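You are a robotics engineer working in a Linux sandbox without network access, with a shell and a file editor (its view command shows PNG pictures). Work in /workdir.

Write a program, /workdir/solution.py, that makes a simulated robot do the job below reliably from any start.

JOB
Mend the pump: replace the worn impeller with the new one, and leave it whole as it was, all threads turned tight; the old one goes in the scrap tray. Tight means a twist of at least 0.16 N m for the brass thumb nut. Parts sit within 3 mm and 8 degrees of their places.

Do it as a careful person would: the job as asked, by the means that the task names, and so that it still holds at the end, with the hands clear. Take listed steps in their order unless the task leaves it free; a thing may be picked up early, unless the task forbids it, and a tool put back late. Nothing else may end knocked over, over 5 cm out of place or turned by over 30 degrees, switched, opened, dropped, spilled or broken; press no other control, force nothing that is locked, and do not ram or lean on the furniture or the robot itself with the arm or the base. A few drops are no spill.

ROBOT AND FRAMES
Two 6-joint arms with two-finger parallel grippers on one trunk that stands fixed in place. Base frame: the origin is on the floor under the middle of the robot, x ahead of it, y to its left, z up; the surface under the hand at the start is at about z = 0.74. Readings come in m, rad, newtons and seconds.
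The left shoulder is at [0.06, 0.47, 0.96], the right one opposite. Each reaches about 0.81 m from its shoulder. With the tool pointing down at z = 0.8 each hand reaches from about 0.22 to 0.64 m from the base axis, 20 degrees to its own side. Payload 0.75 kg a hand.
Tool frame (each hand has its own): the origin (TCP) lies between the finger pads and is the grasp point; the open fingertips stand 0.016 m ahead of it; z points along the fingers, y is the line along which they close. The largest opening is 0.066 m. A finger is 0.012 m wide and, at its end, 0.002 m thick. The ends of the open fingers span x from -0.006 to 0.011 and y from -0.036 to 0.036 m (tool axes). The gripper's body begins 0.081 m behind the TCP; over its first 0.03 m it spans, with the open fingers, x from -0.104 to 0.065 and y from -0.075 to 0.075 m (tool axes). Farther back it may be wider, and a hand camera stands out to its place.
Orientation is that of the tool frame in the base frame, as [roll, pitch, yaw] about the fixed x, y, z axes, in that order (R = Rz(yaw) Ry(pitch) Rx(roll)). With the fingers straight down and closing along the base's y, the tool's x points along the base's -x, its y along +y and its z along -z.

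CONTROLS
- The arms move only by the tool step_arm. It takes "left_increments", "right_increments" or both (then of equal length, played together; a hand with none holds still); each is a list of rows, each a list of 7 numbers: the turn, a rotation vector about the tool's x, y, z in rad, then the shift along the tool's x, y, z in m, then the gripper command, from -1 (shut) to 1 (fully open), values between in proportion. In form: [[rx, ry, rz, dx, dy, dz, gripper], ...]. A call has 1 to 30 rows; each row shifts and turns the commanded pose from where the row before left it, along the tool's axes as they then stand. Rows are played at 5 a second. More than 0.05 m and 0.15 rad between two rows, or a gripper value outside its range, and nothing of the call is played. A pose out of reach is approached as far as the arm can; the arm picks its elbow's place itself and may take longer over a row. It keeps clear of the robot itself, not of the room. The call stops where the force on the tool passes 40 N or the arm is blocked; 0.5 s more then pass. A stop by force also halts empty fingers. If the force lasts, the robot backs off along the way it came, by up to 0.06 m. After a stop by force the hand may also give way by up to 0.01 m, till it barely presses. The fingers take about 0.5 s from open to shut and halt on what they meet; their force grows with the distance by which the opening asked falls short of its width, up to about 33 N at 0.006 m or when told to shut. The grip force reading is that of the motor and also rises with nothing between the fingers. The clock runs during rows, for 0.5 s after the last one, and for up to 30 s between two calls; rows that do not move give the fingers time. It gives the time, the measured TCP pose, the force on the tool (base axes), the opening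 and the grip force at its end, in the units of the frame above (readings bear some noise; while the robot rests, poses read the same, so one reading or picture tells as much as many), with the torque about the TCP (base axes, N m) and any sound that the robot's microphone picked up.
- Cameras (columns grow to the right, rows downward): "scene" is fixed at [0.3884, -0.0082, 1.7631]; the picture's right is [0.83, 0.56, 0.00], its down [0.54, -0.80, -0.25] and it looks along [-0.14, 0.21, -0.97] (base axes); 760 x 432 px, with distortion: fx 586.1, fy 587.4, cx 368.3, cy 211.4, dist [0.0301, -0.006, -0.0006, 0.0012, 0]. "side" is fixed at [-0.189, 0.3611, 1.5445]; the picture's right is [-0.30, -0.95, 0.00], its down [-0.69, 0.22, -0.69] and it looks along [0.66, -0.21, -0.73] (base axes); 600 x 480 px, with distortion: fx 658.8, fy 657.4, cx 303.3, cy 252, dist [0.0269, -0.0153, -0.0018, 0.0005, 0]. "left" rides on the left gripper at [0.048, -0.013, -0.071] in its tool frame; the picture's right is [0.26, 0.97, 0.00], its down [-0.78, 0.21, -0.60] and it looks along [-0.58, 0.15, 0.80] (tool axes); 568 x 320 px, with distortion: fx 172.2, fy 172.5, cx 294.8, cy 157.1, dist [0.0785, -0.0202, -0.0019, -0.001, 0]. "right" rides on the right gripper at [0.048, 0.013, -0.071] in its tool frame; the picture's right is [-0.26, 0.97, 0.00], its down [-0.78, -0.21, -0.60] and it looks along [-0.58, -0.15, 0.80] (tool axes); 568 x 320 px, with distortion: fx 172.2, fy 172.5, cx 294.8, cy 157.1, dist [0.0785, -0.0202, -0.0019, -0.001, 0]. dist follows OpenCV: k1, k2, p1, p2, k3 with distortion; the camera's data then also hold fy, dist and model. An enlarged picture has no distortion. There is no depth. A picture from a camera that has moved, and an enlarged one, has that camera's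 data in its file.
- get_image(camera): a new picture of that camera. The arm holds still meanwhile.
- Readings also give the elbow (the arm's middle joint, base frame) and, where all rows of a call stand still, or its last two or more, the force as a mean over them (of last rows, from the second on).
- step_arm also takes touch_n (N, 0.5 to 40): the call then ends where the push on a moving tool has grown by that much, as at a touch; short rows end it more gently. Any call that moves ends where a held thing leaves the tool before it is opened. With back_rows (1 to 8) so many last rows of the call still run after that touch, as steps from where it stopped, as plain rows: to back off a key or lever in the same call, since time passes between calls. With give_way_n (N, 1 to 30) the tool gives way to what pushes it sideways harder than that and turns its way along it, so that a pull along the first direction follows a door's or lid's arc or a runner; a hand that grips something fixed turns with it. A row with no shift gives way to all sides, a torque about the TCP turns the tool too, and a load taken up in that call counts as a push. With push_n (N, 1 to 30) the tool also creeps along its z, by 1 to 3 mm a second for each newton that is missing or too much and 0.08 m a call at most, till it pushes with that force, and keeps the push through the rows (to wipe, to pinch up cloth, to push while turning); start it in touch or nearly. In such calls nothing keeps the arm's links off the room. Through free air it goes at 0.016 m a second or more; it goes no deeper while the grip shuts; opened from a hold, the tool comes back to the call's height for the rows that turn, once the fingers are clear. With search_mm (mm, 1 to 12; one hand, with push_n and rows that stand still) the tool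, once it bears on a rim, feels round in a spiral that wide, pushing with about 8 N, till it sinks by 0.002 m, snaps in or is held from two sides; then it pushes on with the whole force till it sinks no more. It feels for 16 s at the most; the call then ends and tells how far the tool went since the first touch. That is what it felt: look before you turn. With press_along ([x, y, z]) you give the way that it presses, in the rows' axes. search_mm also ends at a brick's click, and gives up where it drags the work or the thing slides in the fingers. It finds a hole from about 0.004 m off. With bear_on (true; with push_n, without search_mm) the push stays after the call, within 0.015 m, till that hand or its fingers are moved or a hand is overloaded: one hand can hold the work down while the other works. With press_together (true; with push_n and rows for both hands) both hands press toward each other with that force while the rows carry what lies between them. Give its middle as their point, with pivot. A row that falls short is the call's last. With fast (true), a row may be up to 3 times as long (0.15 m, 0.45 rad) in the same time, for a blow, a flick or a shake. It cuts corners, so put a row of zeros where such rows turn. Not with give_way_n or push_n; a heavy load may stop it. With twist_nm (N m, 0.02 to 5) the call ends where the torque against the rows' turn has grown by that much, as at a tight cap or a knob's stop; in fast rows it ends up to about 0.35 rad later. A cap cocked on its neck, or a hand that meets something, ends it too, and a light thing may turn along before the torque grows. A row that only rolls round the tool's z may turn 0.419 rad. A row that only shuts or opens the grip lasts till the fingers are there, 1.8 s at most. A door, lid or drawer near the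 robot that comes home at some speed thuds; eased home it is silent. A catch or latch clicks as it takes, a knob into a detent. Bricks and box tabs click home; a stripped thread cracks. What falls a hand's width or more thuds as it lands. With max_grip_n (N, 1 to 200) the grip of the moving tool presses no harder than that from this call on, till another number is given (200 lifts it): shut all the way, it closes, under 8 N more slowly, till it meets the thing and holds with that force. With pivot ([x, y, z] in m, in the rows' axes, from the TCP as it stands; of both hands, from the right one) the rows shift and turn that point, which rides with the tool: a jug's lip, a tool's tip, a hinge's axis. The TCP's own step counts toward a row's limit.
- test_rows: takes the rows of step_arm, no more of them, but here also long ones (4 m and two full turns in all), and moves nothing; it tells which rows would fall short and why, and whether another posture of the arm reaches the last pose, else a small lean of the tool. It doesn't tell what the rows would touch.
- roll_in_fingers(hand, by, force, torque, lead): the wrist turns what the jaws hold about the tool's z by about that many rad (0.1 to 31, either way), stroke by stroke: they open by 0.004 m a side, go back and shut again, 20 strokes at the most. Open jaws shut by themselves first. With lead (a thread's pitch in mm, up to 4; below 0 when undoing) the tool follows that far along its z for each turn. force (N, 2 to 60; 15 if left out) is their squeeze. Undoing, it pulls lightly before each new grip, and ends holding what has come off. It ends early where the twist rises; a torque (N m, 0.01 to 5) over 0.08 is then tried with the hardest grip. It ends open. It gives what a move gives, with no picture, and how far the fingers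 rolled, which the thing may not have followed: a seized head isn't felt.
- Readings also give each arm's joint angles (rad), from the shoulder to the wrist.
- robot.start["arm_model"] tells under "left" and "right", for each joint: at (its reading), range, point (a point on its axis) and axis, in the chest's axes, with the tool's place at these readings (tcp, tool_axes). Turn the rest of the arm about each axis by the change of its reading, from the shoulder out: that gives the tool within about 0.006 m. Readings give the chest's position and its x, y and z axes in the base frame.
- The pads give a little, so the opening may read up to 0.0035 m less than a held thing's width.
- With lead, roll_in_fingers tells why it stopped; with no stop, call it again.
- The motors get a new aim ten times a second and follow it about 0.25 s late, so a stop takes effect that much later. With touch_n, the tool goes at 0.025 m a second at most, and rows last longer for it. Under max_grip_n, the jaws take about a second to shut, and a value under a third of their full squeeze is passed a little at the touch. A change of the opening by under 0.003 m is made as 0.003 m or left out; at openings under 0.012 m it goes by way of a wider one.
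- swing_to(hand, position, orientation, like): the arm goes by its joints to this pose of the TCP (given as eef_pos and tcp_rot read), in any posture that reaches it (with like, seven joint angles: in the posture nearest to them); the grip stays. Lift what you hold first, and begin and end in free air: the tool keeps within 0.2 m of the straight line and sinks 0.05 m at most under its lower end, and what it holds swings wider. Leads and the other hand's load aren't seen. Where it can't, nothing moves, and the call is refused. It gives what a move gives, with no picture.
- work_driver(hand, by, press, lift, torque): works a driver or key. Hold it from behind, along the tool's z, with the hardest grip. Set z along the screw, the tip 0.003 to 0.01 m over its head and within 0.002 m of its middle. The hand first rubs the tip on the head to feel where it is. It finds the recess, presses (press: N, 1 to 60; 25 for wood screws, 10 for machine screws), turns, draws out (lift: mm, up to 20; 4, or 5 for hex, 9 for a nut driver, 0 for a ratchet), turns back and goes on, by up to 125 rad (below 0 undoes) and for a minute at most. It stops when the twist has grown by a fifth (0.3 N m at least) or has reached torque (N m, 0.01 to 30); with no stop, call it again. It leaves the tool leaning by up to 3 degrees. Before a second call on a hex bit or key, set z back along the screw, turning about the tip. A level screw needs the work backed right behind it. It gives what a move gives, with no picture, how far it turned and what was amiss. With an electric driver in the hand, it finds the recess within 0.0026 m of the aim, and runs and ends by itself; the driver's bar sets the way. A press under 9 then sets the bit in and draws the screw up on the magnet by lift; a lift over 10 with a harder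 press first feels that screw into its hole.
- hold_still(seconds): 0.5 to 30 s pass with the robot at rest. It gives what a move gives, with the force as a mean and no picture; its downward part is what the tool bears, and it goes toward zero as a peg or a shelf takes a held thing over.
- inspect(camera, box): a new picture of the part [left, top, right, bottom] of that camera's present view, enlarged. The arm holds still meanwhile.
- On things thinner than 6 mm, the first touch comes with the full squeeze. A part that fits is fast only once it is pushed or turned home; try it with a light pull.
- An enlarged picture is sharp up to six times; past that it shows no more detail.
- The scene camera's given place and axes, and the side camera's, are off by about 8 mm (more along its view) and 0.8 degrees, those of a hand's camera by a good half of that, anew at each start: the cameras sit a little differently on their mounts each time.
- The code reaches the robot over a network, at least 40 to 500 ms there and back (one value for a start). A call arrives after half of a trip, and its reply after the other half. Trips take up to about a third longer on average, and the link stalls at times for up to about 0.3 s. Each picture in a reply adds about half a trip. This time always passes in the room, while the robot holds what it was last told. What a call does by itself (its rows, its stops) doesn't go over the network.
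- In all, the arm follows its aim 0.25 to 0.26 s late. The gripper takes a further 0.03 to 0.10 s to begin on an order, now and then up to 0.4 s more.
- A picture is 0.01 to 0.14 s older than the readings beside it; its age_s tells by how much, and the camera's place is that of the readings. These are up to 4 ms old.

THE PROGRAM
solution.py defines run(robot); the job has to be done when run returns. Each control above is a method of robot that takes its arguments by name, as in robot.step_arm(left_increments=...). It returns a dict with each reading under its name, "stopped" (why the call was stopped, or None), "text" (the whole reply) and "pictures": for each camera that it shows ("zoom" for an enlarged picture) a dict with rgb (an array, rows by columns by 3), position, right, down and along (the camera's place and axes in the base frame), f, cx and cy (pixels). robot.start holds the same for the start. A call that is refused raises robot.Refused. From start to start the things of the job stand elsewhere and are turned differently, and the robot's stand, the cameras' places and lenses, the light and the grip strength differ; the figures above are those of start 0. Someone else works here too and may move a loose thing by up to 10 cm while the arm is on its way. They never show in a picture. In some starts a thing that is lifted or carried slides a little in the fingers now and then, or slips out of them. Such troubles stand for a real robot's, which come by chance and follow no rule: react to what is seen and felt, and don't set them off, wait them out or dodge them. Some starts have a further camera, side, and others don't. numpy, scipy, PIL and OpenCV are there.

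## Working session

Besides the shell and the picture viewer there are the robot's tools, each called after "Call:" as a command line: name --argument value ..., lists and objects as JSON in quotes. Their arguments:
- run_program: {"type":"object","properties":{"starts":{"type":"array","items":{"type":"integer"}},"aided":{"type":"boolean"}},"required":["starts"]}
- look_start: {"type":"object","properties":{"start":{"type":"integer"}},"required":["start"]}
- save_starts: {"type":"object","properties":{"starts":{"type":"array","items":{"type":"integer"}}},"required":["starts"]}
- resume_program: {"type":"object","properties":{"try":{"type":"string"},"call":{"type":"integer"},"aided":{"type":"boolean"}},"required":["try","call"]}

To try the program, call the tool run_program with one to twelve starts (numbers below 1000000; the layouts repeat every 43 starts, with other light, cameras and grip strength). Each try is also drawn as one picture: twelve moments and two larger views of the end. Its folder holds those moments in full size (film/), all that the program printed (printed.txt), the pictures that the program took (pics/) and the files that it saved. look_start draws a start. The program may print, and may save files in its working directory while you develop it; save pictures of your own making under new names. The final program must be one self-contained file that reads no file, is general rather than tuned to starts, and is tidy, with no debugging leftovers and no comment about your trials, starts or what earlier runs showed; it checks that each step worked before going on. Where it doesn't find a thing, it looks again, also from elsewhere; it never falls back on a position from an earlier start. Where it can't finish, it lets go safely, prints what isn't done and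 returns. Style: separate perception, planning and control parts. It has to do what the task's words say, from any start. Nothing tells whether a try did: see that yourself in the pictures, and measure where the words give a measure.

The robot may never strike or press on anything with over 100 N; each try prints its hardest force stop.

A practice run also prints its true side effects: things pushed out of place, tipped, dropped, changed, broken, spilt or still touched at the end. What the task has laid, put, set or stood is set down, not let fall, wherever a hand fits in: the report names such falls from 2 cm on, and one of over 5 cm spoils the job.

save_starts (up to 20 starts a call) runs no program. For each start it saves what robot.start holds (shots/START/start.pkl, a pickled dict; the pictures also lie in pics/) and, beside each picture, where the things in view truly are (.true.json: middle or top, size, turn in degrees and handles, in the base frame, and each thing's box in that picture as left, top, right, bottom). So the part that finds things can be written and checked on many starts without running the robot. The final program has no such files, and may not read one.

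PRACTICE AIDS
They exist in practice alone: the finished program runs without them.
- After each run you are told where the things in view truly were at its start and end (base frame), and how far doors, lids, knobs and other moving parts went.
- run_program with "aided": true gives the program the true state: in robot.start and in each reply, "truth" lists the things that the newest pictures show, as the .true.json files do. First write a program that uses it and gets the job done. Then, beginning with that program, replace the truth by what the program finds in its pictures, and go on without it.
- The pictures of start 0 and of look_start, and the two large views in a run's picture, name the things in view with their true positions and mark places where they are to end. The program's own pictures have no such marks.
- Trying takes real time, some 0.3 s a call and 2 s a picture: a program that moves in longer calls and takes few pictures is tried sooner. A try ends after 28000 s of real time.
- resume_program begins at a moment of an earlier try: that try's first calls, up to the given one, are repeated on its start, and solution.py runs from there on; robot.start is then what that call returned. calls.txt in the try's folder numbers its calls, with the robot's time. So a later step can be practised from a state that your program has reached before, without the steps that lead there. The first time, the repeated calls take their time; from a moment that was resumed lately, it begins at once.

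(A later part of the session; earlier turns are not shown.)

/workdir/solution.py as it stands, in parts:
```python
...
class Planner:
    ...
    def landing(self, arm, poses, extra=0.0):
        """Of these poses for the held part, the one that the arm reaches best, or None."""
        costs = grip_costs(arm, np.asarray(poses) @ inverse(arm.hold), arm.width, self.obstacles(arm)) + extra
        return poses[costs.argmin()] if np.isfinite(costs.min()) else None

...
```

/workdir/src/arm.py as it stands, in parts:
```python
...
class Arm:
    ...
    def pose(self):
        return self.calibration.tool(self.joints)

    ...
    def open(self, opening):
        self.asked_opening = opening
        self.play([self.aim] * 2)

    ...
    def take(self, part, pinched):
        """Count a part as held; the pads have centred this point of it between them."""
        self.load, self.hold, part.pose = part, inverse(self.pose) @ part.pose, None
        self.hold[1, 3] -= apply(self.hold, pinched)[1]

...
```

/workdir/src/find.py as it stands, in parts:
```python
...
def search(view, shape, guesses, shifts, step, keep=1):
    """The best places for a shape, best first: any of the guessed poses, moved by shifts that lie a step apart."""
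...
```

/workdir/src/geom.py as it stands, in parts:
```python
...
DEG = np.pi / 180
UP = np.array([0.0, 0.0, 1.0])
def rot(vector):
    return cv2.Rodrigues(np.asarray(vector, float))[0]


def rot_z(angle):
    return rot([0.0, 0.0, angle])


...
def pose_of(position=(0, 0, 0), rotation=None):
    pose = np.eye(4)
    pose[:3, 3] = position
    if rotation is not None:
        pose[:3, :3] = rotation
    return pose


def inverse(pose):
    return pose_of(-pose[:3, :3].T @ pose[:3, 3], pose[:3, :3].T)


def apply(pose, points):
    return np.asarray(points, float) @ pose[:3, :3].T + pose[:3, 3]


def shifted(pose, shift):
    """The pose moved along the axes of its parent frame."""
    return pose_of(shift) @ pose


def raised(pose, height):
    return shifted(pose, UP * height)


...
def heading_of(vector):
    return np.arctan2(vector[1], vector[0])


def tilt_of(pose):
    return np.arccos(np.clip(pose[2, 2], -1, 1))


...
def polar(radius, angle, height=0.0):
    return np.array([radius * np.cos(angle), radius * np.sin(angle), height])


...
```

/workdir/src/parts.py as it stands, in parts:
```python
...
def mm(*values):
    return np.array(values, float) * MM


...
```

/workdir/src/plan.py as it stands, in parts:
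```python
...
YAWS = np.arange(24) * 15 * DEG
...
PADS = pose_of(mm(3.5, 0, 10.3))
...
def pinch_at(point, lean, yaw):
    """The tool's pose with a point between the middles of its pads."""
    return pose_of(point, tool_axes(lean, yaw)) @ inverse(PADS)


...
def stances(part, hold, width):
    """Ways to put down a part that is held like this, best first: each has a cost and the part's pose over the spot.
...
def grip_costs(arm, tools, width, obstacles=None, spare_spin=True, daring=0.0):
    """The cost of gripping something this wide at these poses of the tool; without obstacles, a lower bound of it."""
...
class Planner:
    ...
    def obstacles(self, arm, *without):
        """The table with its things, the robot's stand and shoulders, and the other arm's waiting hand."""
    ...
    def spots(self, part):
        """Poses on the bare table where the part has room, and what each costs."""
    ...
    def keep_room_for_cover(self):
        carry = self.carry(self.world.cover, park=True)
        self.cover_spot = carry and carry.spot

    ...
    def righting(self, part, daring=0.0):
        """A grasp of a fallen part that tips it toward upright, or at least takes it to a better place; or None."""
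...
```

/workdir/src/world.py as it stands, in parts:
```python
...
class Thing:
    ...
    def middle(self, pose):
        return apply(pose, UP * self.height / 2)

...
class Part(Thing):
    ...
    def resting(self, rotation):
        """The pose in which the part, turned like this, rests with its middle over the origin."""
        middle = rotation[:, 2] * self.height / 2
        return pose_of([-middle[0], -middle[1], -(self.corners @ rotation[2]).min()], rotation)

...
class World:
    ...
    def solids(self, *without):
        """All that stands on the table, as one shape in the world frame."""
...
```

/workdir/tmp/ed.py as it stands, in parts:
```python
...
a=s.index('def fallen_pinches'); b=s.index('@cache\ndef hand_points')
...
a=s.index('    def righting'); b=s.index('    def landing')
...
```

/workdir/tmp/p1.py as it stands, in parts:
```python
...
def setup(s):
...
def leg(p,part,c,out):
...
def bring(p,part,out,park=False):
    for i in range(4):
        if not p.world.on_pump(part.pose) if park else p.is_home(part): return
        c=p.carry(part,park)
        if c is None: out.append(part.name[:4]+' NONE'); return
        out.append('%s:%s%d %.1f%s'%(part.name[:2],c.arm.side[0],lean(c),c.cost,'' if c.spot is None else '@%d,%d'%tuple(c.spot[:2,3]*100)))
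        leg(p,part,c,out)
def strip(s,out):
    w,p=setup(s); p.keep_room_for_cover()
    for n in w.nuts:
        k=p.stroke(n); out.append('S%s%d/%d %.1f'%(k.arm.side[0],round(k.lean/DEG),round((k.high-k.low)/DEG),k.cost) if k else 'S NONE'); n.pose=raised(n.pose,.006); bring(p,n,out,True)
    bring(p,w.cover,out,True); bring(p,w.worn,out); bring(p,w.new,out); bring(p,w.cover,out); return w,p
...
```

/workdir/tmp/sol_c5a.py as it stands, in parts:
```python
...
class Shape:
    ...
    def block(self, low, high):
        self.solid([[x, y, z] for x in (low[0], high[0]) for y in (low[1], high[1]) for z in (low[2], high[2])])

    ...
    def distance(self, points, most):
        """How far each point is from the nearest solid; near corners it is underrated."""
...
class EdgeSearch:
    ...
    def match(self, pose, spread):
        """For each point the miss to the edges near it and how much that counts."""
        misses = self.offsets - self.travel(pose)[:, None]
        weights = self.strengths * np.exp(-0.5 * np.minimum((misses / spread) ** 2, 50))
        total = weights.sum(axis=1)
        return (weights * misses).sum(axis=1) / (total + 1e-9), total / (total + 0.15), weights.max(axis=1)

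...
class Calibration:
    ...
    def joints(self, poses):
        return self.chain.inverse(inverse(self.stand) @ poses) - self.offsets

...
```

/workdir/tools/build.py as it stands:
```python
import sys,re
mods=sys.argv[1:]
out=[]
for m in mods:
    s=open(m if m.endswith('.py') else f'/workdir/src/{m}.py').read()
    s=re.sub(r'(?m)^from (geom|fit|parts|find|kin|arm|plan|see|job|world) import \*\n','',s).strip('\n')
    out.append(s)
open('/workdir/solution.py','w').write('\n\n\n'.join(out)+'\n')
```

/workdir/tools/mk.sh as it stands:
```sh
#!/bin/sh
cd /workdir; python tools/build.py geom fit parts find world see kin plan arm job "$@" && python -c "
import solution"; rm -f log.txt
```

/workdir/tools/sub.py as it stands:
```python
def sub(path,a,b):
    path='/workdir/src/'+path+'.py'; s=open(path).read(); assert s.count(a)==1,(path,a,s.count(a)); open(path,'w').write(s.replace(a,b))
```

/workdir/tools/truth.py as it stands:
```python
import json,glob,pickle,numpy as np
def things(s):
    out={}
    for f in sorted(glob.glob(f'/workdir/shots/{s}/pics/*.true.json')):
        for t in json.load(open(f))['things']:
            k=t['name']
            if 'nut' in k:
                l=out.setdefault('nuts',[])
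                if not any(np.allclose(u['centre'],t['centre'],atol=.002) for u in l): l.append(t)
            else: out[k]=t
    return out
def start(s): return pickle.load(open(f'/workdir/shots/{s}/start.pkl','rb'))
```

View /workdir/tmp/v.png

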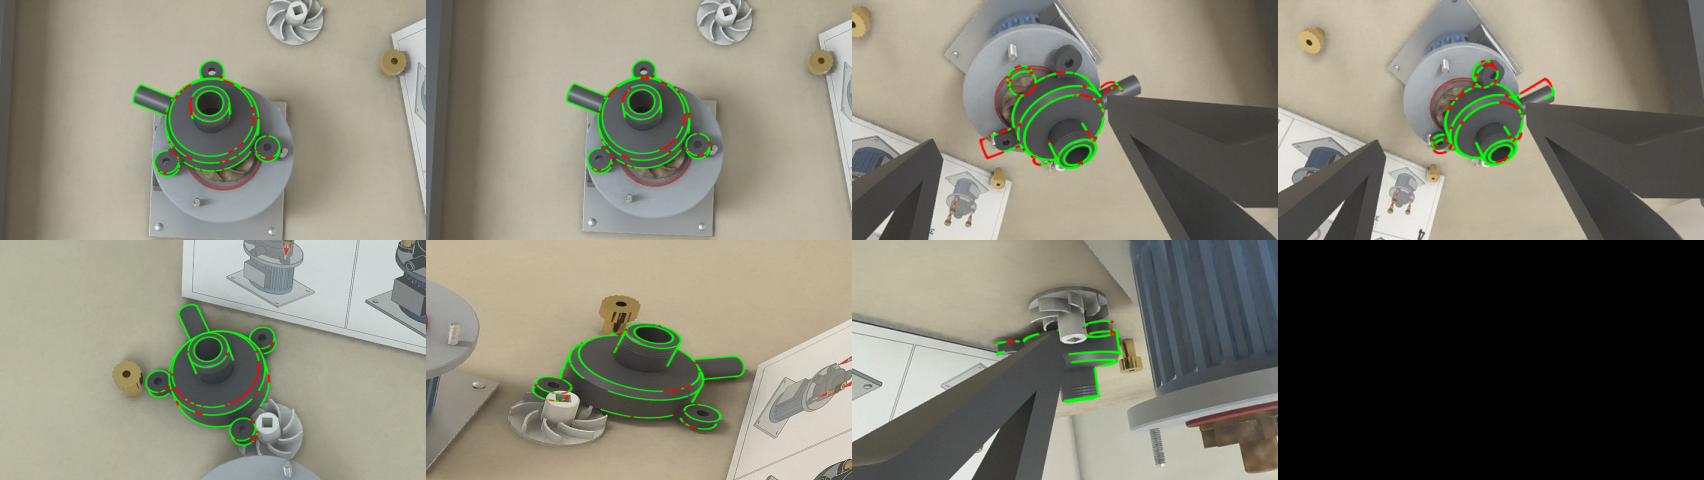

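```bash
cd /workdir/tmp && cat > p5.py <<'E'
from p1 import *
rng=np.random.default_rng(int(sys.argv[1])); tot=[]
for s in map(int,sys.argv[2:]):
    w,p=setup(s); p.keep_room_for_cover(); o=[]
    for n in w.nuts: n.pose=raised(n.pose,.006); bring(p,n,o,True)
    row=[]
    for trial in range(6):
        n=[w.cover,w.cover,w.new,w.new,w.nuts[0],w.nuts[0]][trial]; home=n.pose; out=[]
        rest=n.rests[-1] if rng.random()<.15 else n.rests[rng.integers(len(n.rests)-1)]
        obs=w.solids(n); obs.block((-0.3,-.65,0),(.175,.65,.83))
        while True:
            h=rng.uniform(0,6.3); q=shifted(n.resting(rot_z(rng.uniform(0,6.3))@rot([0,rest[0]*DEG,0])@rot_z(-rest[1]*DEG)),w.table[:3,3]+polar(rng.uniform(.07,.24),h))
            if obs.distance(apply(q,n.corners)+UP*.005,.01).min()>.0003: break
        n.pose=q; res='loop'
        for i in range(6):
            if tilt_of(n.pose)<n.tipping_tilt: res=str(i); break
            c=p.righting(n)
            if c is None: res='NONE%d'%i; break
            if not leg(p,n,c,out): res='NOSPOT'; break
        row.append('%s%d(%d,%d):%s'%(n.name[0],rest[0],*(n.middle(q)[:2]*100),res)); tot.append((n.name[0],res)); n.pose=home
    print(s,*row,flush=True)
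import collections; print(sorted(collections.Counter(tot).items()))
E
(python p5.py 1 18 0 5 8 10 > a1.txt & python p5.py 2 17 21 2 3 4 > a2.txt; wait); cat a1.txt a2.txt
```

```text
18 c133(45,4):2 c133(32,5):2 n136(44,2):2 n136(28,-7):3 f90(32,-10):NONE0 f78(20,0):1
0 c124(30,36):1 c180(23,44):2 n136(41,23):2 n136(35,19):loop f78(28,34):NONE0 f90(29,33):NONE0
5 c124(27,8):1 c124(30,-18):1 n136(49,-15):2 n136(54,0):2 f180(41,18):2 f180(29,12):3
8 c124(29,24):2 c180(41,26):2 n136(42,-1):1 n136(34,7):loop f78(51,30):1 f90(39,5):2
17 c124(36,-12):2 c124(24,0):1 n136(51,-7):1 n136(25,13):2 f78(54,-13):2 f180(55,8):2
21 c124(46,-11):1 c133(26,-10):2 n136(32,9):2 n180(52,3):NONE0 f78(50,-20):1 f90(29,5):2
2 c133(25,-5):loop c124(36,30):1 n180(37,22):2 n136(33,8):2 f78(37,32):1 f180(47,29):3
3 c180(45,11):2 c133(29,-12):2 n136(22,8):2 n136(24,-9):1 f78(31,-9):NONE0 f78(34,-20):2
4 c124(55,13):2 c124(36,20):1 n180(48,-2):2 n136(32,6):2 f90(22,-10):3 f78(47,13):1
[(('c', '1'), 4), (('c', '2'), 5), (('c', 'loop'), 1), (('f', '1'), 3), (('f', '2'), 4), (('f', '3'), 2), (('f', 'NONE0'), 1), (('n', '1'), 2), (('n', '2'), 7), (('n', 'NONE0'), 1)]Traceback (most recent call last):
  File "/workdir/tmp/p5.py", line 4, in <module>
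    w,p=setup(s); p.keep_room_for_cover(); o=[]
        ~~~~~^^^
  File "/workdir/tmp/p1.py", line 11, in setup
    w=World(); w.place_pump(t['worn impeller']['centre'][:2],(t['worn impeller']['yaw']+90)*DEG)
                            ~^^^^^^^^^^^^^^^^^
KeyError: 'worn impeller'
```

```bash
cd /workdir && python - <<'E'
import sys; sys.path.insert(0,'tools')
from sub import sub
sub('plan','''                tools = spots @ pinch_at(mm(-10, 0, 12), 40 * DEG, 0)
''','''                knob = max(apply(stance, arm.load.knobs), key=lambda knob: knob[2])
                tools = spots @ pinch_at(knob, np.clip(tilt_of(stance) - 85 * DEG, 40 * DEG, 50 * DEG), 0)
''')
E
cd tmp; sed -i "s/        n.pose=q; res='loop'/        n.pose=q; res='loop'; tr=[]/; s/            if not leg(p,n,c,out): res='NOSPOT'; break/            if not leg(p,n,c,out): res='NOSPOT'; break\n            tr.append('%s c%.0f -> %s t%.0f h%.0f'%(c.arm.side[0],c.cost,(n.middle(n.pose)[:2]*100).round(),tilt_of(n.pose)\/DEG,heading_of(n.pose[:3,2])\/DEG))\n        if res=='loop': print(tr)/" p5.py
(python p5.py 1 18 0 5 8 10 > a1.txt & python p5.py 2 17 21 2 3 4 > a2.txt; wait) 2>/dev/null; cat a1.txt a2.txt
```

```text
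18 c133(45,4):2 c133(32,5):2 n136(44,2):2 n136(28,-7):3 f90(32,-10):NONE0 f78(20,0):1
0 c124(30,36):1 c180(23,44):2 n136(41,23):2 n136(35,19):2 f78(28,34):NONE0 f90(29,33):NONE0
5 c124(27,8):1 c124(30,-18):1 n136(49,-15):2 n136(54,0):2 f180(41,18):2 f180(29,12):3
8 c124(29,24):2 c180(41,26):2 n136(42,-1):1 n136(34,7):2 f78(51,30):1 f90(39,5):2
17 c124(36,-12):2 c124(24,0):1 n136(51,-7):1 n136(25,13):2 f78(54,-13):2 f180(55,8):2
21 c124(46,-11):1 c133(26,-10):2 n136(32,9):2 n180(52,3):NONE0 f78(50,-20):1 f90(29,5):2
['r c31 -> [ 61. -10.] t125 h60', 'r c33 -> [ 61. -10.] t125 h60', 'r c33 -> [ 61. -10.] t125 h60', 'r c33 -> [ 61. -10.] t125 h60', 'r c33 -> [ 61. -10.] t125 h60', 'r c33 -> [ 61. -10.] t125 h60']
2 c133(25,-5):loop c124(36,30):1 n180(37,22):2 n136(33,8):2 f78(37,32):1 f180(47,29):3
3 c180(45,11):2 c133(29,-12):2 n136(22,8):2 n136(24,-9):1 f78(31,-9):NONE0 f78(34,-20):2
4 c124(55,13):2 c124(36,20):1 n180(48,-2):2 n136(32,6):2 f90(22,-10):3 f78(47,13):1
[(('c', '1'), 4), (('c', '2'), 5), (('c', 'loop'), 1), (('f', '1'), 3), (('f', '2'), 4), (('f', '3'), 2), (('f', 'NONE0'), 1), (('n', '1'), 2), (('n', '2'), 7), (('n', 'NONE0'), 1)]
```

```bash
cd /workdir && python - <<'E'
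import sys; sys.path.insert(0,'tools')
from sub import sub
sub('plan','''                onward = np.min([grip_costs(one, tools, arm.width, self.obstacles(one)) for one in self.arms], axis=0)
''','''                onward = np.min([grip_costs(one, tools, arm.width, self.obstacles(one)) for one in self.arms], axis=0)
                onward[np.linalg.norm(spots[:, :2, 3] - arm.pose[:2, 3], axis=1) < 0.1] = np.inf
''')
import glob,re,numpy as np
out=[]
for run in sorted(glob.glob('runs/029_*')+glob.glob('runs/030_*')+glob.glob('runs/033_*')):
    pump=None; seen=set(); rows=[]
    for l in open(run+'/log.txt'):
        s=l.strip()
        m=re.match(r'truth worn impeller \((\S+), (\S+), 0.861',s)
        if m and pump is None: pump=np.array([float(m.group(1)),float(m.group(2))])
        if s.startswith('SOUND DROP') and 'nut from' in s:
            z=float(re.search(r'from \[.*? (\S+)\]',s).group(1))
            for p,t in eval(s[s.index('[(['):] if '[([' in s else '[]'):
                if t and tuple(p) not in seen: seen.add(tuple(p)); rows.append((p,t,z))
    for p,t,z in rows:
        if pump is not None: out.append((round(np.linalg.norm(np.array(p[:2])-pump)*1e3),p[0],p[2],t,z))
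print(len(out)); print(sorted(out))
import subprocess; print(subprocess.run("cat runs/029_*/log.txt runs/030_*/log.txt runs/033_*/log.txt | grep -c 'SOUND DROP.*nut from'",shell=True,capture_output=True,text=True).stdout)
E
```

```text
25
[(60, 0.385, 0.853, 73, 877.0), (68, 0.336, 0.755, 78, 875.0), (92, 0.394, 0.75, 78, 852.0), (99, 0.349, 0.75, 78, 853.0), (102, 0.368, 0.751, 90, 875.0), (104, 0.282, 0.75, 78, 886.0), (104, 0.294, 0.75, 78, 871.0), (112, 0.485, 0.75, 78, 862.0), (128, 0.39, 0.756, 180, 893.0), (128, 0.417, 0.75, 78, 880.0), (128, 0.498, 0.75, 78, 875.0), (163, 0.41, 0.75, 78, 780.0), (184, 0.351, 0.75, 78, 856.0), (192, 0.516, 0.75, 78, 783.0), (215, 0.532, 0.75, 78, 851.0), (216, 0.302, 0.75, 78, 790.0), (219, 0.27, 0.751, 90, 884.0), (236, 0.244, 0.751, 90, 924.0), (242, 0.56, 0.75, 78, 878.0), (254, 0.523, 0.75, 78, 868.0), (258, 0.315, 0.75, 78, 790.0), (259, 0.278, 0.75, 78, 885.0), (326, 0.585, 0.75, 78, 874.0), (329, 0.512, 0.75, 78, 888.0), (335, 0.568, 0.751, 90, 839.0)]
48
```

```bash
cd /workdir/tmp && (python p5.py 2 17 21 2 3 4 > a2.txt & python p5.py 3 6 0 5 8 1 > a1.txt; wait) 2>/dev/null; cat a1.txt a2.txt | cut -c1-250; cd ..; tools/mk.sh; awk 'length>120' solution.py; tools/mk.sh tools/debug.py tmp/stress.py
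```

```text
['r c32 -> [ 63. -16.] t125 h-0', 'r c34 -> [ 63. -16.] t125 h30', 'r c34 -> [ 63. -16.] t125 h30', 'r c34 -> [ 63. -16.] t125 h30', 'r c34 -> [ 63. -16.] t125 h30', 'r c34 -> [ 63. -16.] t125 h30']
6 c180(44,26):2 c180(41,-3):loop n136(25,18):2 n136(38,28):2 f78(55,8):NONE0 f90(25,0):2
['l c54 -> [42. 29.] t135 h-120', 'l c35 -> [42. 29.] t135 h-120', 'l c35 -> [42. 29.] t135 h-120', 'l c35 -> [42. 29.] t135 h-120', 'l c35 -> [42. 29.] t135 h-120', 'l c35 -> [42. 29.] t135 h-120']
0 c180(23,5):2 c124(26,10):1 n136(29,36):loop n136(28,19):1 f78(35,32):2 f90(20,47):3
5 c124(38,-15):2 c133(35,-13):2 n136(45,8):2 n136(53,1):NONE0 f90(25,14):2 f90(37,6):2
8 c124(55,5):1 c124(37,27):1 n136(22,7):2 n136(48,23):2 f78(27,22):NONE0 f78(38,26):1
1 c133(41,37):3 c180(54,15):2 n136(47,18):2 n136(44,12):2 f180(28,20):2 f78(36,27):2
[(('c', '1'), 3), (('c', '2'), 5), (('c', '3'), 1), (('c', 'loop'), 1), (('f', '1'), 1), (('f', '2'), 6), (('f', '3'), 1), (('f', 'NONE0'), 2), (('n', '1'), 1), (('n', '2'), 7), (('n', 'NONE0'), 1), (('n', 'loop'), 1)]
17 c124(36,-12):2 c124(24,0):1 n136(51,-7):1 n136(25,13):2 f78(54,-13):2 f180(55,8):2
21 c124(46,-11):1 c133(26,-10):2 n136(32,9):2 n180(52,3):NONE0 f78(50,-20):1 f90(29,5):2
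['r c31 -> [ 61. -10.] t125 h60', 'r c33 -> [ 61. -10.] t125 h60', 'r c33 -> [ 61. -10.] t125 h60', 'r c33 -> [ 61. -10.] t125 h60', 'r c33 -> [ 61. -10.] t125 h60', 'r c33 -> [ 61. -10.] t125 h60']
2 c133(25,-5):loop c124(36,30):1 n180(37,22):2 n136(33,8):2 f78(37,32):1 f180(47,29):3
3 c180(45,11):2 c133(29,-12):2 n136(22,8):2 n136(24,-9):1 f78(31,-9):NONE0 f78(34,-20):2
4 c124(55,13):2 c124(36,20):1 n180(48,-2):2 n136(32,6):2 f90(22,-10):3 f78(47,13):1
[(('c', '1'), 4), (('c', '2'), 5), (('c', 'loop'), 1), (('f', '1'), 3), (('f', '2'), 4), (('f', '3'), 2), (('f', 'NONE0'), 1), (('n', '1'), 2), (('n', '2'), 7), (('n', 'NONE0'), 1)]
```

```bash
cd /workdir/tmp && cat > p6.py <<'E'
from p1 import *
import plan
def case(s,name,tilt,side,xy,head):
    w,p=setup(s); p.keep_room_for_cover(); o=[]
    for n in w.nuts: n.pose=raised(n.pose,.006); bring(p,n,o,True)
    n=getattr(w,name)
    n.pose=shifted(n.resting(rot_z(head*DEG)@rot([0,tilt*DEG,0])@rot_z(-side*DEG)),[*xy,.74])
    for i in range(3):
        c=p.righting(n); g=inverse(c.grasp)
        print(s,name,side,'tilt %.0f'%(tilt_of(n.pose)/DEG),c.arm.side,'c%.1f'%c.cost,'lean %.0f'%(180-tilt_of(n.pose@c.grasp)/DEG),'askew %.0f'%(180-tilt_of(g)/DEG),[(round(k,1),round(tilt_of(q)/DEG)) for k,q in stances(n,g,c.width)[:4]])
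        leg(p,n,c,o); print('  ->',(n.middle(n.pose)[:2]*100).round(),round(tilt_of(n.pose)/DEG),'head',round(heading_of(n.pose[:3,2])/DEG),'knobs',(apply(n.pose,n.knobs)[:,2]*1e3-740).round())
        if tilt_of(n.pose)<n.tipping_tilt: break
for side in (-72,-43,58): case(2,'cover',124,side,(.61,-.10),60)
case(2,'cover',133,130,(.25,-.05),0)
case(2,'cover',133,130,(.25,-.05),180)
case(0,'new',135,0,(.42,.29),-120)
E
python p6.py
```

```text
2 cover -72 tilt 124 right c35.9 lean 41 askew 165 [(np.float64(31.9), 125), (np.float64(32.5), 130), (np.float64(33.3), 135), (np.float64(33.3), 120)]
  -> [ 61. -10.] 125 head 60 knobs [29. 85. 11.]
2 cover -72 tilt 125 right c36.3 lean 40 askew 165 [(np.float64(31.9), 125), (np.float64(32.5), 130), (np.float64(33.3), 135), (np.float64(33.3), 120)]
  -> [ 61. -10.] 125 head 60 knobs [29. 85. 11.]
2 cover -72 tilt 125 right c36.3 lean 40 askew 165 [(np.float64(31.9), 125), (np.float64(32.5), 130), (np.float64(33.3), 135), (np.float64(33.3), 120)]
  -> [ 61. -10.] 125 head 60 knobs [29. 85. 11.]
2 cover -43 tilt 124 right c34.6 lean 36 askew 160 [(np.float64(31.3), 125), (np.float64(32.0), 130), (np.float64(32.6), 120), (np.float64(32.8), 135)]
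  -> [ 61. -10.] 125 head 30 knobs [11. 82. 29.]
2 cover -43 tilt 125 right c35.0 lean 35 askew 160 [(np.float64(31.3), 125), (np.float64(32.0), 130), (np.float64(32.6), 120), (np.float64(32.8), 135)]
  -> [ 61. -10.] 125 head 30 knobs [11. 82. 29.]
2 cover -43 tilt 125 right c35.0 lean 35 askew 160 [(np.float64(31.3), 125), (np.float64(32.0), 130), (np.float64(32.6), 120), (np.float64(32.8), 135)]
  -> [ 61. -10.] 125 head 30 knobs [11. 82. 29.]
2 cover 58 tilt 124 right c35.9 lean 41 askew 165 [(np.float64(31.9), 125), (np.float64(32.5), 130), (np.float64(33.3), 135), (np.float64(33.3), 120)]
  -> [ 61. -10.] 125 head 60 knobs [20. 19. 85.]
2 cover 58 tilt 125 right c36.3 lean 40 askew 165 [(np.float64(31.9), 125), (np.float64(32.5), 130), (np.float64(33.3), 135), (np.float64(33.3), 120)]
  -> [ 61. -10.] 125 head 60 knobs [20. 19. 85.]
2 cover 58 tilt 125 right c36.3 lean 40 askew 165 [(np.float64(31.9), 125), (np.float64(32.5), 130), (np.float64(33.3), 135), (np.float64(33.3), 120)]
  -> [ 61. -10.] 125 head 60 knobs [20. 19. 85.]
2 cover 130 tilt 133 right c35.8 lean 40 askew 95 [(np.float64(30.8), 125), (np.float64(31.1), 120), (np.float64(32.0), 115), (np.float64(32.5), 130)]
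  -> [ 61. -10.] 125 head -120 knobs [94. 23. 67.]
2 cover 130 tilt 125 right c26.9 lean 49 askew 85 [(np.float64(11.1), 35), (np.float64(31.9), 125), (np.float64(32.0), 120), (np.float64(32.8), 115)]
  -> [63. -8.] 35 head 60 knobs [71. 27. 31.]
2 cover 130 tilt 133 left c39.5 lean 23 askew 130 [(np.float64(29.4), 125), (np.float64(30.2), 120), (np.float64(30.6), 130), (np.float64(31.7), 115)]
  -> [36. 33.] 125 head 90 knobs [106.  36.  62.]
2 cover 130 tilt 125 left c13.5 lean 50 askew 75 [(np.float64(9.5), 30), (np.float64(9.6), 25), (np.float64(9.6), 35), (np.float64(33.3), 120)]
  -> [36. 33.] 30 head 60 knobs [59. 16. 32.]
0 new 0 tilt 135 left c35.4 lean 5 askew 140 [(np.float64(35.3), 135), (np.float64(36.0), 140), (np.float64(36.6), 130), (np.float64(37.3), 145)]
  -> [42. 29.] 135 head -120 knobs [24.]
0 new 0 tilt 135 left c35.4 lean 5 askew 140 [(np.float64(35.3), 135), (np.float64(36.0), 140), (np.float64(36.6), 130), (np.float64(37.3), 145)]
  -> [42. 29.] 135 head -120 knobs [24.]
0 new 0 tilt 135 left c35.4 lean 5 askew 140 [(np.float64(35.3), 135), (np.float64(36.0), 140), (np.float64(36.6), 130), (np.float64(37.3), 145)]
  -> [42. 29.] 135 head -120 knobs [24.]
```

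```bash
cd /workdir/tmp && cat > p7.py <<'E'
from p1 import *
def case(s,name,tilt,side,xy,head):
    w,p=setup(s); p.keep_room_for_cover(); o=[]
    for n in w.nuts: n.pose=raised(n.pose,.006); bring(p,n,o,True)
    n=getattr(w,name)
    n.pose=shifted(n.resting(rot_z(head*DEG)@rot([0,tilt*DEG,0])@rot_z(-side*DEG)),[*xy,.74])
    c=p.righting(n); a=c.arm; a.width=c.width
    a.joints=a.calibration.joints(n.pose@c.grasp); a.take(n,apply(c.grasp,PADS[:3,3]))
    spots,costs=p.spots(n); print(s,'pump',w.pump[:2,3],'spots',len(spots),'left side',(spots[:,1,3]>w.pump[1,3]).sum(),'cost',np.percentile(costs,[0,25,50,100]))
    turns=np.array([pose_of(rotation=rot_z(y)) for y in YAWS[::2]]); spots,costs=(spots[:,None]@turns).reshape(-1,4,4),np.repeat(costs,12)
    stance=stances(n,a.hold,a.width)[0][1]
    land=grip_costs(a,spots@stance@inverse(a.hold),a.width,p.obstacles(a))
    for knob in apply(stance,n.knobs):
      for lean in (40,50):
        tools=spots@pinch_at(knob,lean*DEG,0)
        on=np.min([grip_costs(one,tools,a.width,p.obstacles(one)) for one in p.arms],axis=0); t=land+on+costs; k=t.argmin()
        print('  knob',(knob*1e3).round(),lean,'land ok',np.isfinite(land).sum(),'onward ok',np.isfinite(on).sum(),'both',np.isfinite(t).sum(),'best',land[k].round(1),on[k].round(1),costs[k].round(1),spots[k,:2,3])
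    k=(land+costs).argmin(); print('  no onward',land[k],costs[k],spots[k,:2,3])
case(2,'cover',124,-72,(.61,-.10),60)
case(0,'new',135,0,(.42,.29),-120)
E
python p7.py
```

```text
2 pump [0.429 0.1  ] spots 100 left side 90 cost [1.933 2.922 4.606 8.87 ]
  knob [ 29. -49.  29.] 40 land ok 12 onward ok 406 both 0 best inf 0.7 8.8 [ 0.597 -0.1  ]
  knob [ 29. -49.  29.] 50 land ok 12 onward ok 216 both 0 best inf inf 8.8 [ 0.597 -0.1  ]
  knob [-10.   6.  85.] 40 land ok 12 onward ok 495 both 0 best inf 0.9 8.8 [ 0.597 -0.1  ]
  knob [-10.   6.  85.] 50 land ok 12 onward ok 432 both 0 best inf 0.4 8.8 [ 0.597 -0.1  ]
  knob [41. 35. 11.] 40 land ok 12 onward ok 402 both 0 best inf inf 8.8 [ 0.597 -0.1  ]
  knob [41. 35. 11.] 50 land ok 12 onward ok 0 both 0 best inf inf 8.8 [ 0.597 -0.1  ]
  no onward 1.8700318213878546 6.518006293702554 [ 0.613 -0.1  ]
0 pump [0.268 0.268] spots 43 left side 18 cost [4.432 7.141 7.594 8.701]
  knob [ 8.  0. 24.] 40 land ok 198 onward ok 71 both 30 best 0.6 1.5 4.4 [0.42  0.292]
  knob [ 8.  0. 24.] 50 land ok 198 onward ok 14 both 0 best inf 0.2 7.0 [ 0.42  -0.028]
  no onward 0.12447896642880234 4.431923288446969 [0.42  0.292]
```

```bash
cd /workdir && python - <<'E'
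import sys; sys.path.insert(0,'tools')
from sub import sub
sub('plan','''                onward[np.linalg.norm(spots[:, :2, 3] - arm.pose[:2, 3], axis=1) < 0.1] = np.inf
            pose = self.landing(arm, spots @ stance, costs + np.minimum(onward, 20))
''','''                onward = np.minimum(onward, 20) + 10 * (np.linalg.norm((spots - arm.pose)[:, :2, 3], axis=1) < 0.06)
            pose = self.landing(arm, spots @ stance, costs + onward)
''')
E
cd tmp;  (python p5.py 2 17 21 2 3 4 > a2.txt & python p5.py 3 6 0 5 8 1 > a1.txt; wait) 2>/dev/null; cat a1.txt a2.txt | cut -c1-250; cd ..; tools/mk.sh; awk 'length>120' solution.py; tools/mk.sh tools/debug.py tmp/stress.py
```

```text
['r c32 -> [ 63. -16.] t125 h-0', 'r c34 -> [ 63. -16.] t125 h30', 'r c34 -> [ 63. -16.] t125 h30', 'r c34 -> [ 63. -16.] t125 h30', 'r c34 -> [ 63. -16.] t125 h30', 'r c34 -> [ 63. -16.] t125 h30']
6 c180(44,26):2 c180(41,-3):loop n136(25,18):2 n136(38,28):2 f78(55,8):NONE0 f90(25,0):2
['l c54 -> [42. 29.] t135 h-120', 'l c35 -> [50. 21.] t135 h-30', 'l c35 -> [42. 29.] t135 h-30', 'l c35 -> [50. 21.] t135 h-30', 'l c35 -> [42. 29.] t135 h-30', 'l c35 -> [50. 21.] t135 h-30']
0 c180(23,5):2 c124(26,10):1 n136(29,36):loop n136(28,19):1 f78(35,32):2 f90(20,47):3
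5 c124(38,-15):2 c133(35,-13):2 n136(45,8):2 n136(53,1):NONE0 f90(25,14):2 f90(37,6):2
8 c124(55,5):1 c124(37,27):1 n136(22,7):2 n136(48,23):2 f78(27,22):NONE0 f78(38,26):1
1 c133(41,37):4 c180(54,15):2 n136(47,18):2 n136(44,12):2 f180(28,20):2 f78(36,27):2
[(('c', '1'), 3), (('c', '2'), 5), (('c', '4'), 1), (('c', 'loop'), 1), (('f', '1'), 1), (('f', '2'), 6), (('f', '3'), 1), (('f', 'NONE0'), 2), (('n', '1'), 1), (('n', '2'), 7), (('n', 'NONE0'), 1), (('n', 'loop'), 1)]
17 c124(36,-12):2 c124(24,0):1 n136(51,-7):1 n136(25,13):2 f78(54,-13):2 f180(55,8):2
21 c124(46,-11):1 c133(26,-10):2 n136(32,9):2 n180(52,3):NONE0 f78(50,-20):1 f90(29,5):2
['r c31 -> [ 61. -10.] t125 h60', 'r c33 -> [61. -8.] t125 h60', 'r c33 -> [63. -8.] t125 h30', 'r c34 -> [64. -8.] t125 h30', 'r c36 -> [61. -8.] t125 h30', 'r c33 -> [63. -8.] t125 h30']
2 c133(25,-5):loop c124(36,30):1 n180(37,22):2 n136(33,8):2 f78(37,32):1 f180(47,29):3
3 c180(45,11):2 c133(29,-12):2 n136(22,8):2 n136(24,-9):1 f78(31,-9):NONE0 f78(34,-20):2
4 c124(55,13):2 c124(36,20):1 n180(48,-2):2 n136(32,6):2 f90(22,-10):3 f78(47,13):1
[(('c', '1'), 4), (('c', '2'), 5), (('c', 'loop'), 1), (('f', '1'), 3), (('f', '2'), 4), (('f', '3'), 2), (('f', 'NONE0'), 1), (('n', '1'), 2), (('n', '2'), 7), (('n', 'NONE0'), 1)]
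```

```bash
cd /workdir && python - <<'E'
import sys; sys.path.insert(0,'tools')
from sub import sub
sub('plan','''                onward = np.minimum(onward, 20) + 10 * (np.linalg.norm((spots - arm.pose)[:, :2, 3], axis=1) < 0.06)
            pose = self.landing(arm, spots @ stance, costs + onward)
''','''            pose = self.landing(arm, spots @ stance, costs + np.minimum(onward, 20))
''')
E
diff -r old/src_032 src -x __pycache__; tools/mk.sh tools/debug.py tmp/stress.py
```

```text
diff -r -x __pycache__ old/src_032/job.py src/job.py
206c206
<             if not self.world.on_pump(part.pose) if park else self.planner.is_home(part):
---
>             if self.planner.is_parked(part) if park else self.planner.is_home(part):
222c222
<         self.scout.locate(arm, part, 18 * MM, np.pi)
---
>         self.scout.locate(arm, part, 18 * MM, np.pi if stands(believed) else 15 * DEG)
diff -r -x __pycache__ old/src_032/plan.py src/plan.py
181a182,185
>     def is_parked(self, part):
>         """Whether a part is off the pump; a cover that fell may hide something, so it has to be set down anew."""
>         return not (self.world.on_pump(part.pose) or (part is self.world.cover and part.dropped))
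> 
266c270,271
<                 tools = spots @ pinch_at(mm(-10, 0, 12), 40 * DEG, 0)
---
>                 knob = max(apply(stance, arm.load.knobs), key=lambda knob: knob[2])
>                 tools = spots @ pinch_at(knob, np.clip(tilt_of(stance) - 85 * DEG, 40 * DEG, 50 * DEG), 0)
diff -r -x __pycache__ old/src_032/see.py src/see.py
101a102,108
> def measure_propped(camera, world, part, guess):
>     """The fit of a part that stands about like the guess, but propped up on something; or None."""
>     view = camera.look(part.outline(guess, 20 * MM))
>     view.blinds.append((world.solids(part), np.eye(4), 0))
>     return fit_near(view, part.shape, part.leanings(guess), TILTED_DOUBT, 15 * MM, SPACE)
> 
> 
149,150c156,159
<     fits = [measure(camera, world, thing, guess, 3 * step, turn)
<             for guess in search(view, thing.shape, guesses, shifts[allowed], step, keep)]
---
>     guesses = search(view, thing.shape, guesses, shifts[allowed], step, keep)
>     fits = [measure(camera, world, thing, guess, 3 * step, turn) for guess in guesses]
>     if thing is world.cover:
>         fits += [measure_propped(camera, world, thing, guess) for guess in guesses if stands(guess)]
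diff -r -x __pycache__ old/src_032/world.py src/world.py
78a79,83
>     def leanings(self, pose):
>         """The poses to try in a search for the part propped up on something, with its middle where it is."""
>         middle, tilts = self.middle(pose), grid(16 * DEG, 5 * DEG)
>         return [pose_of(middle, rot(tilt) @ pose[:3, :3]) @ pose_of(-UP * self.height / 2) for tilt in tilts]
> 
```

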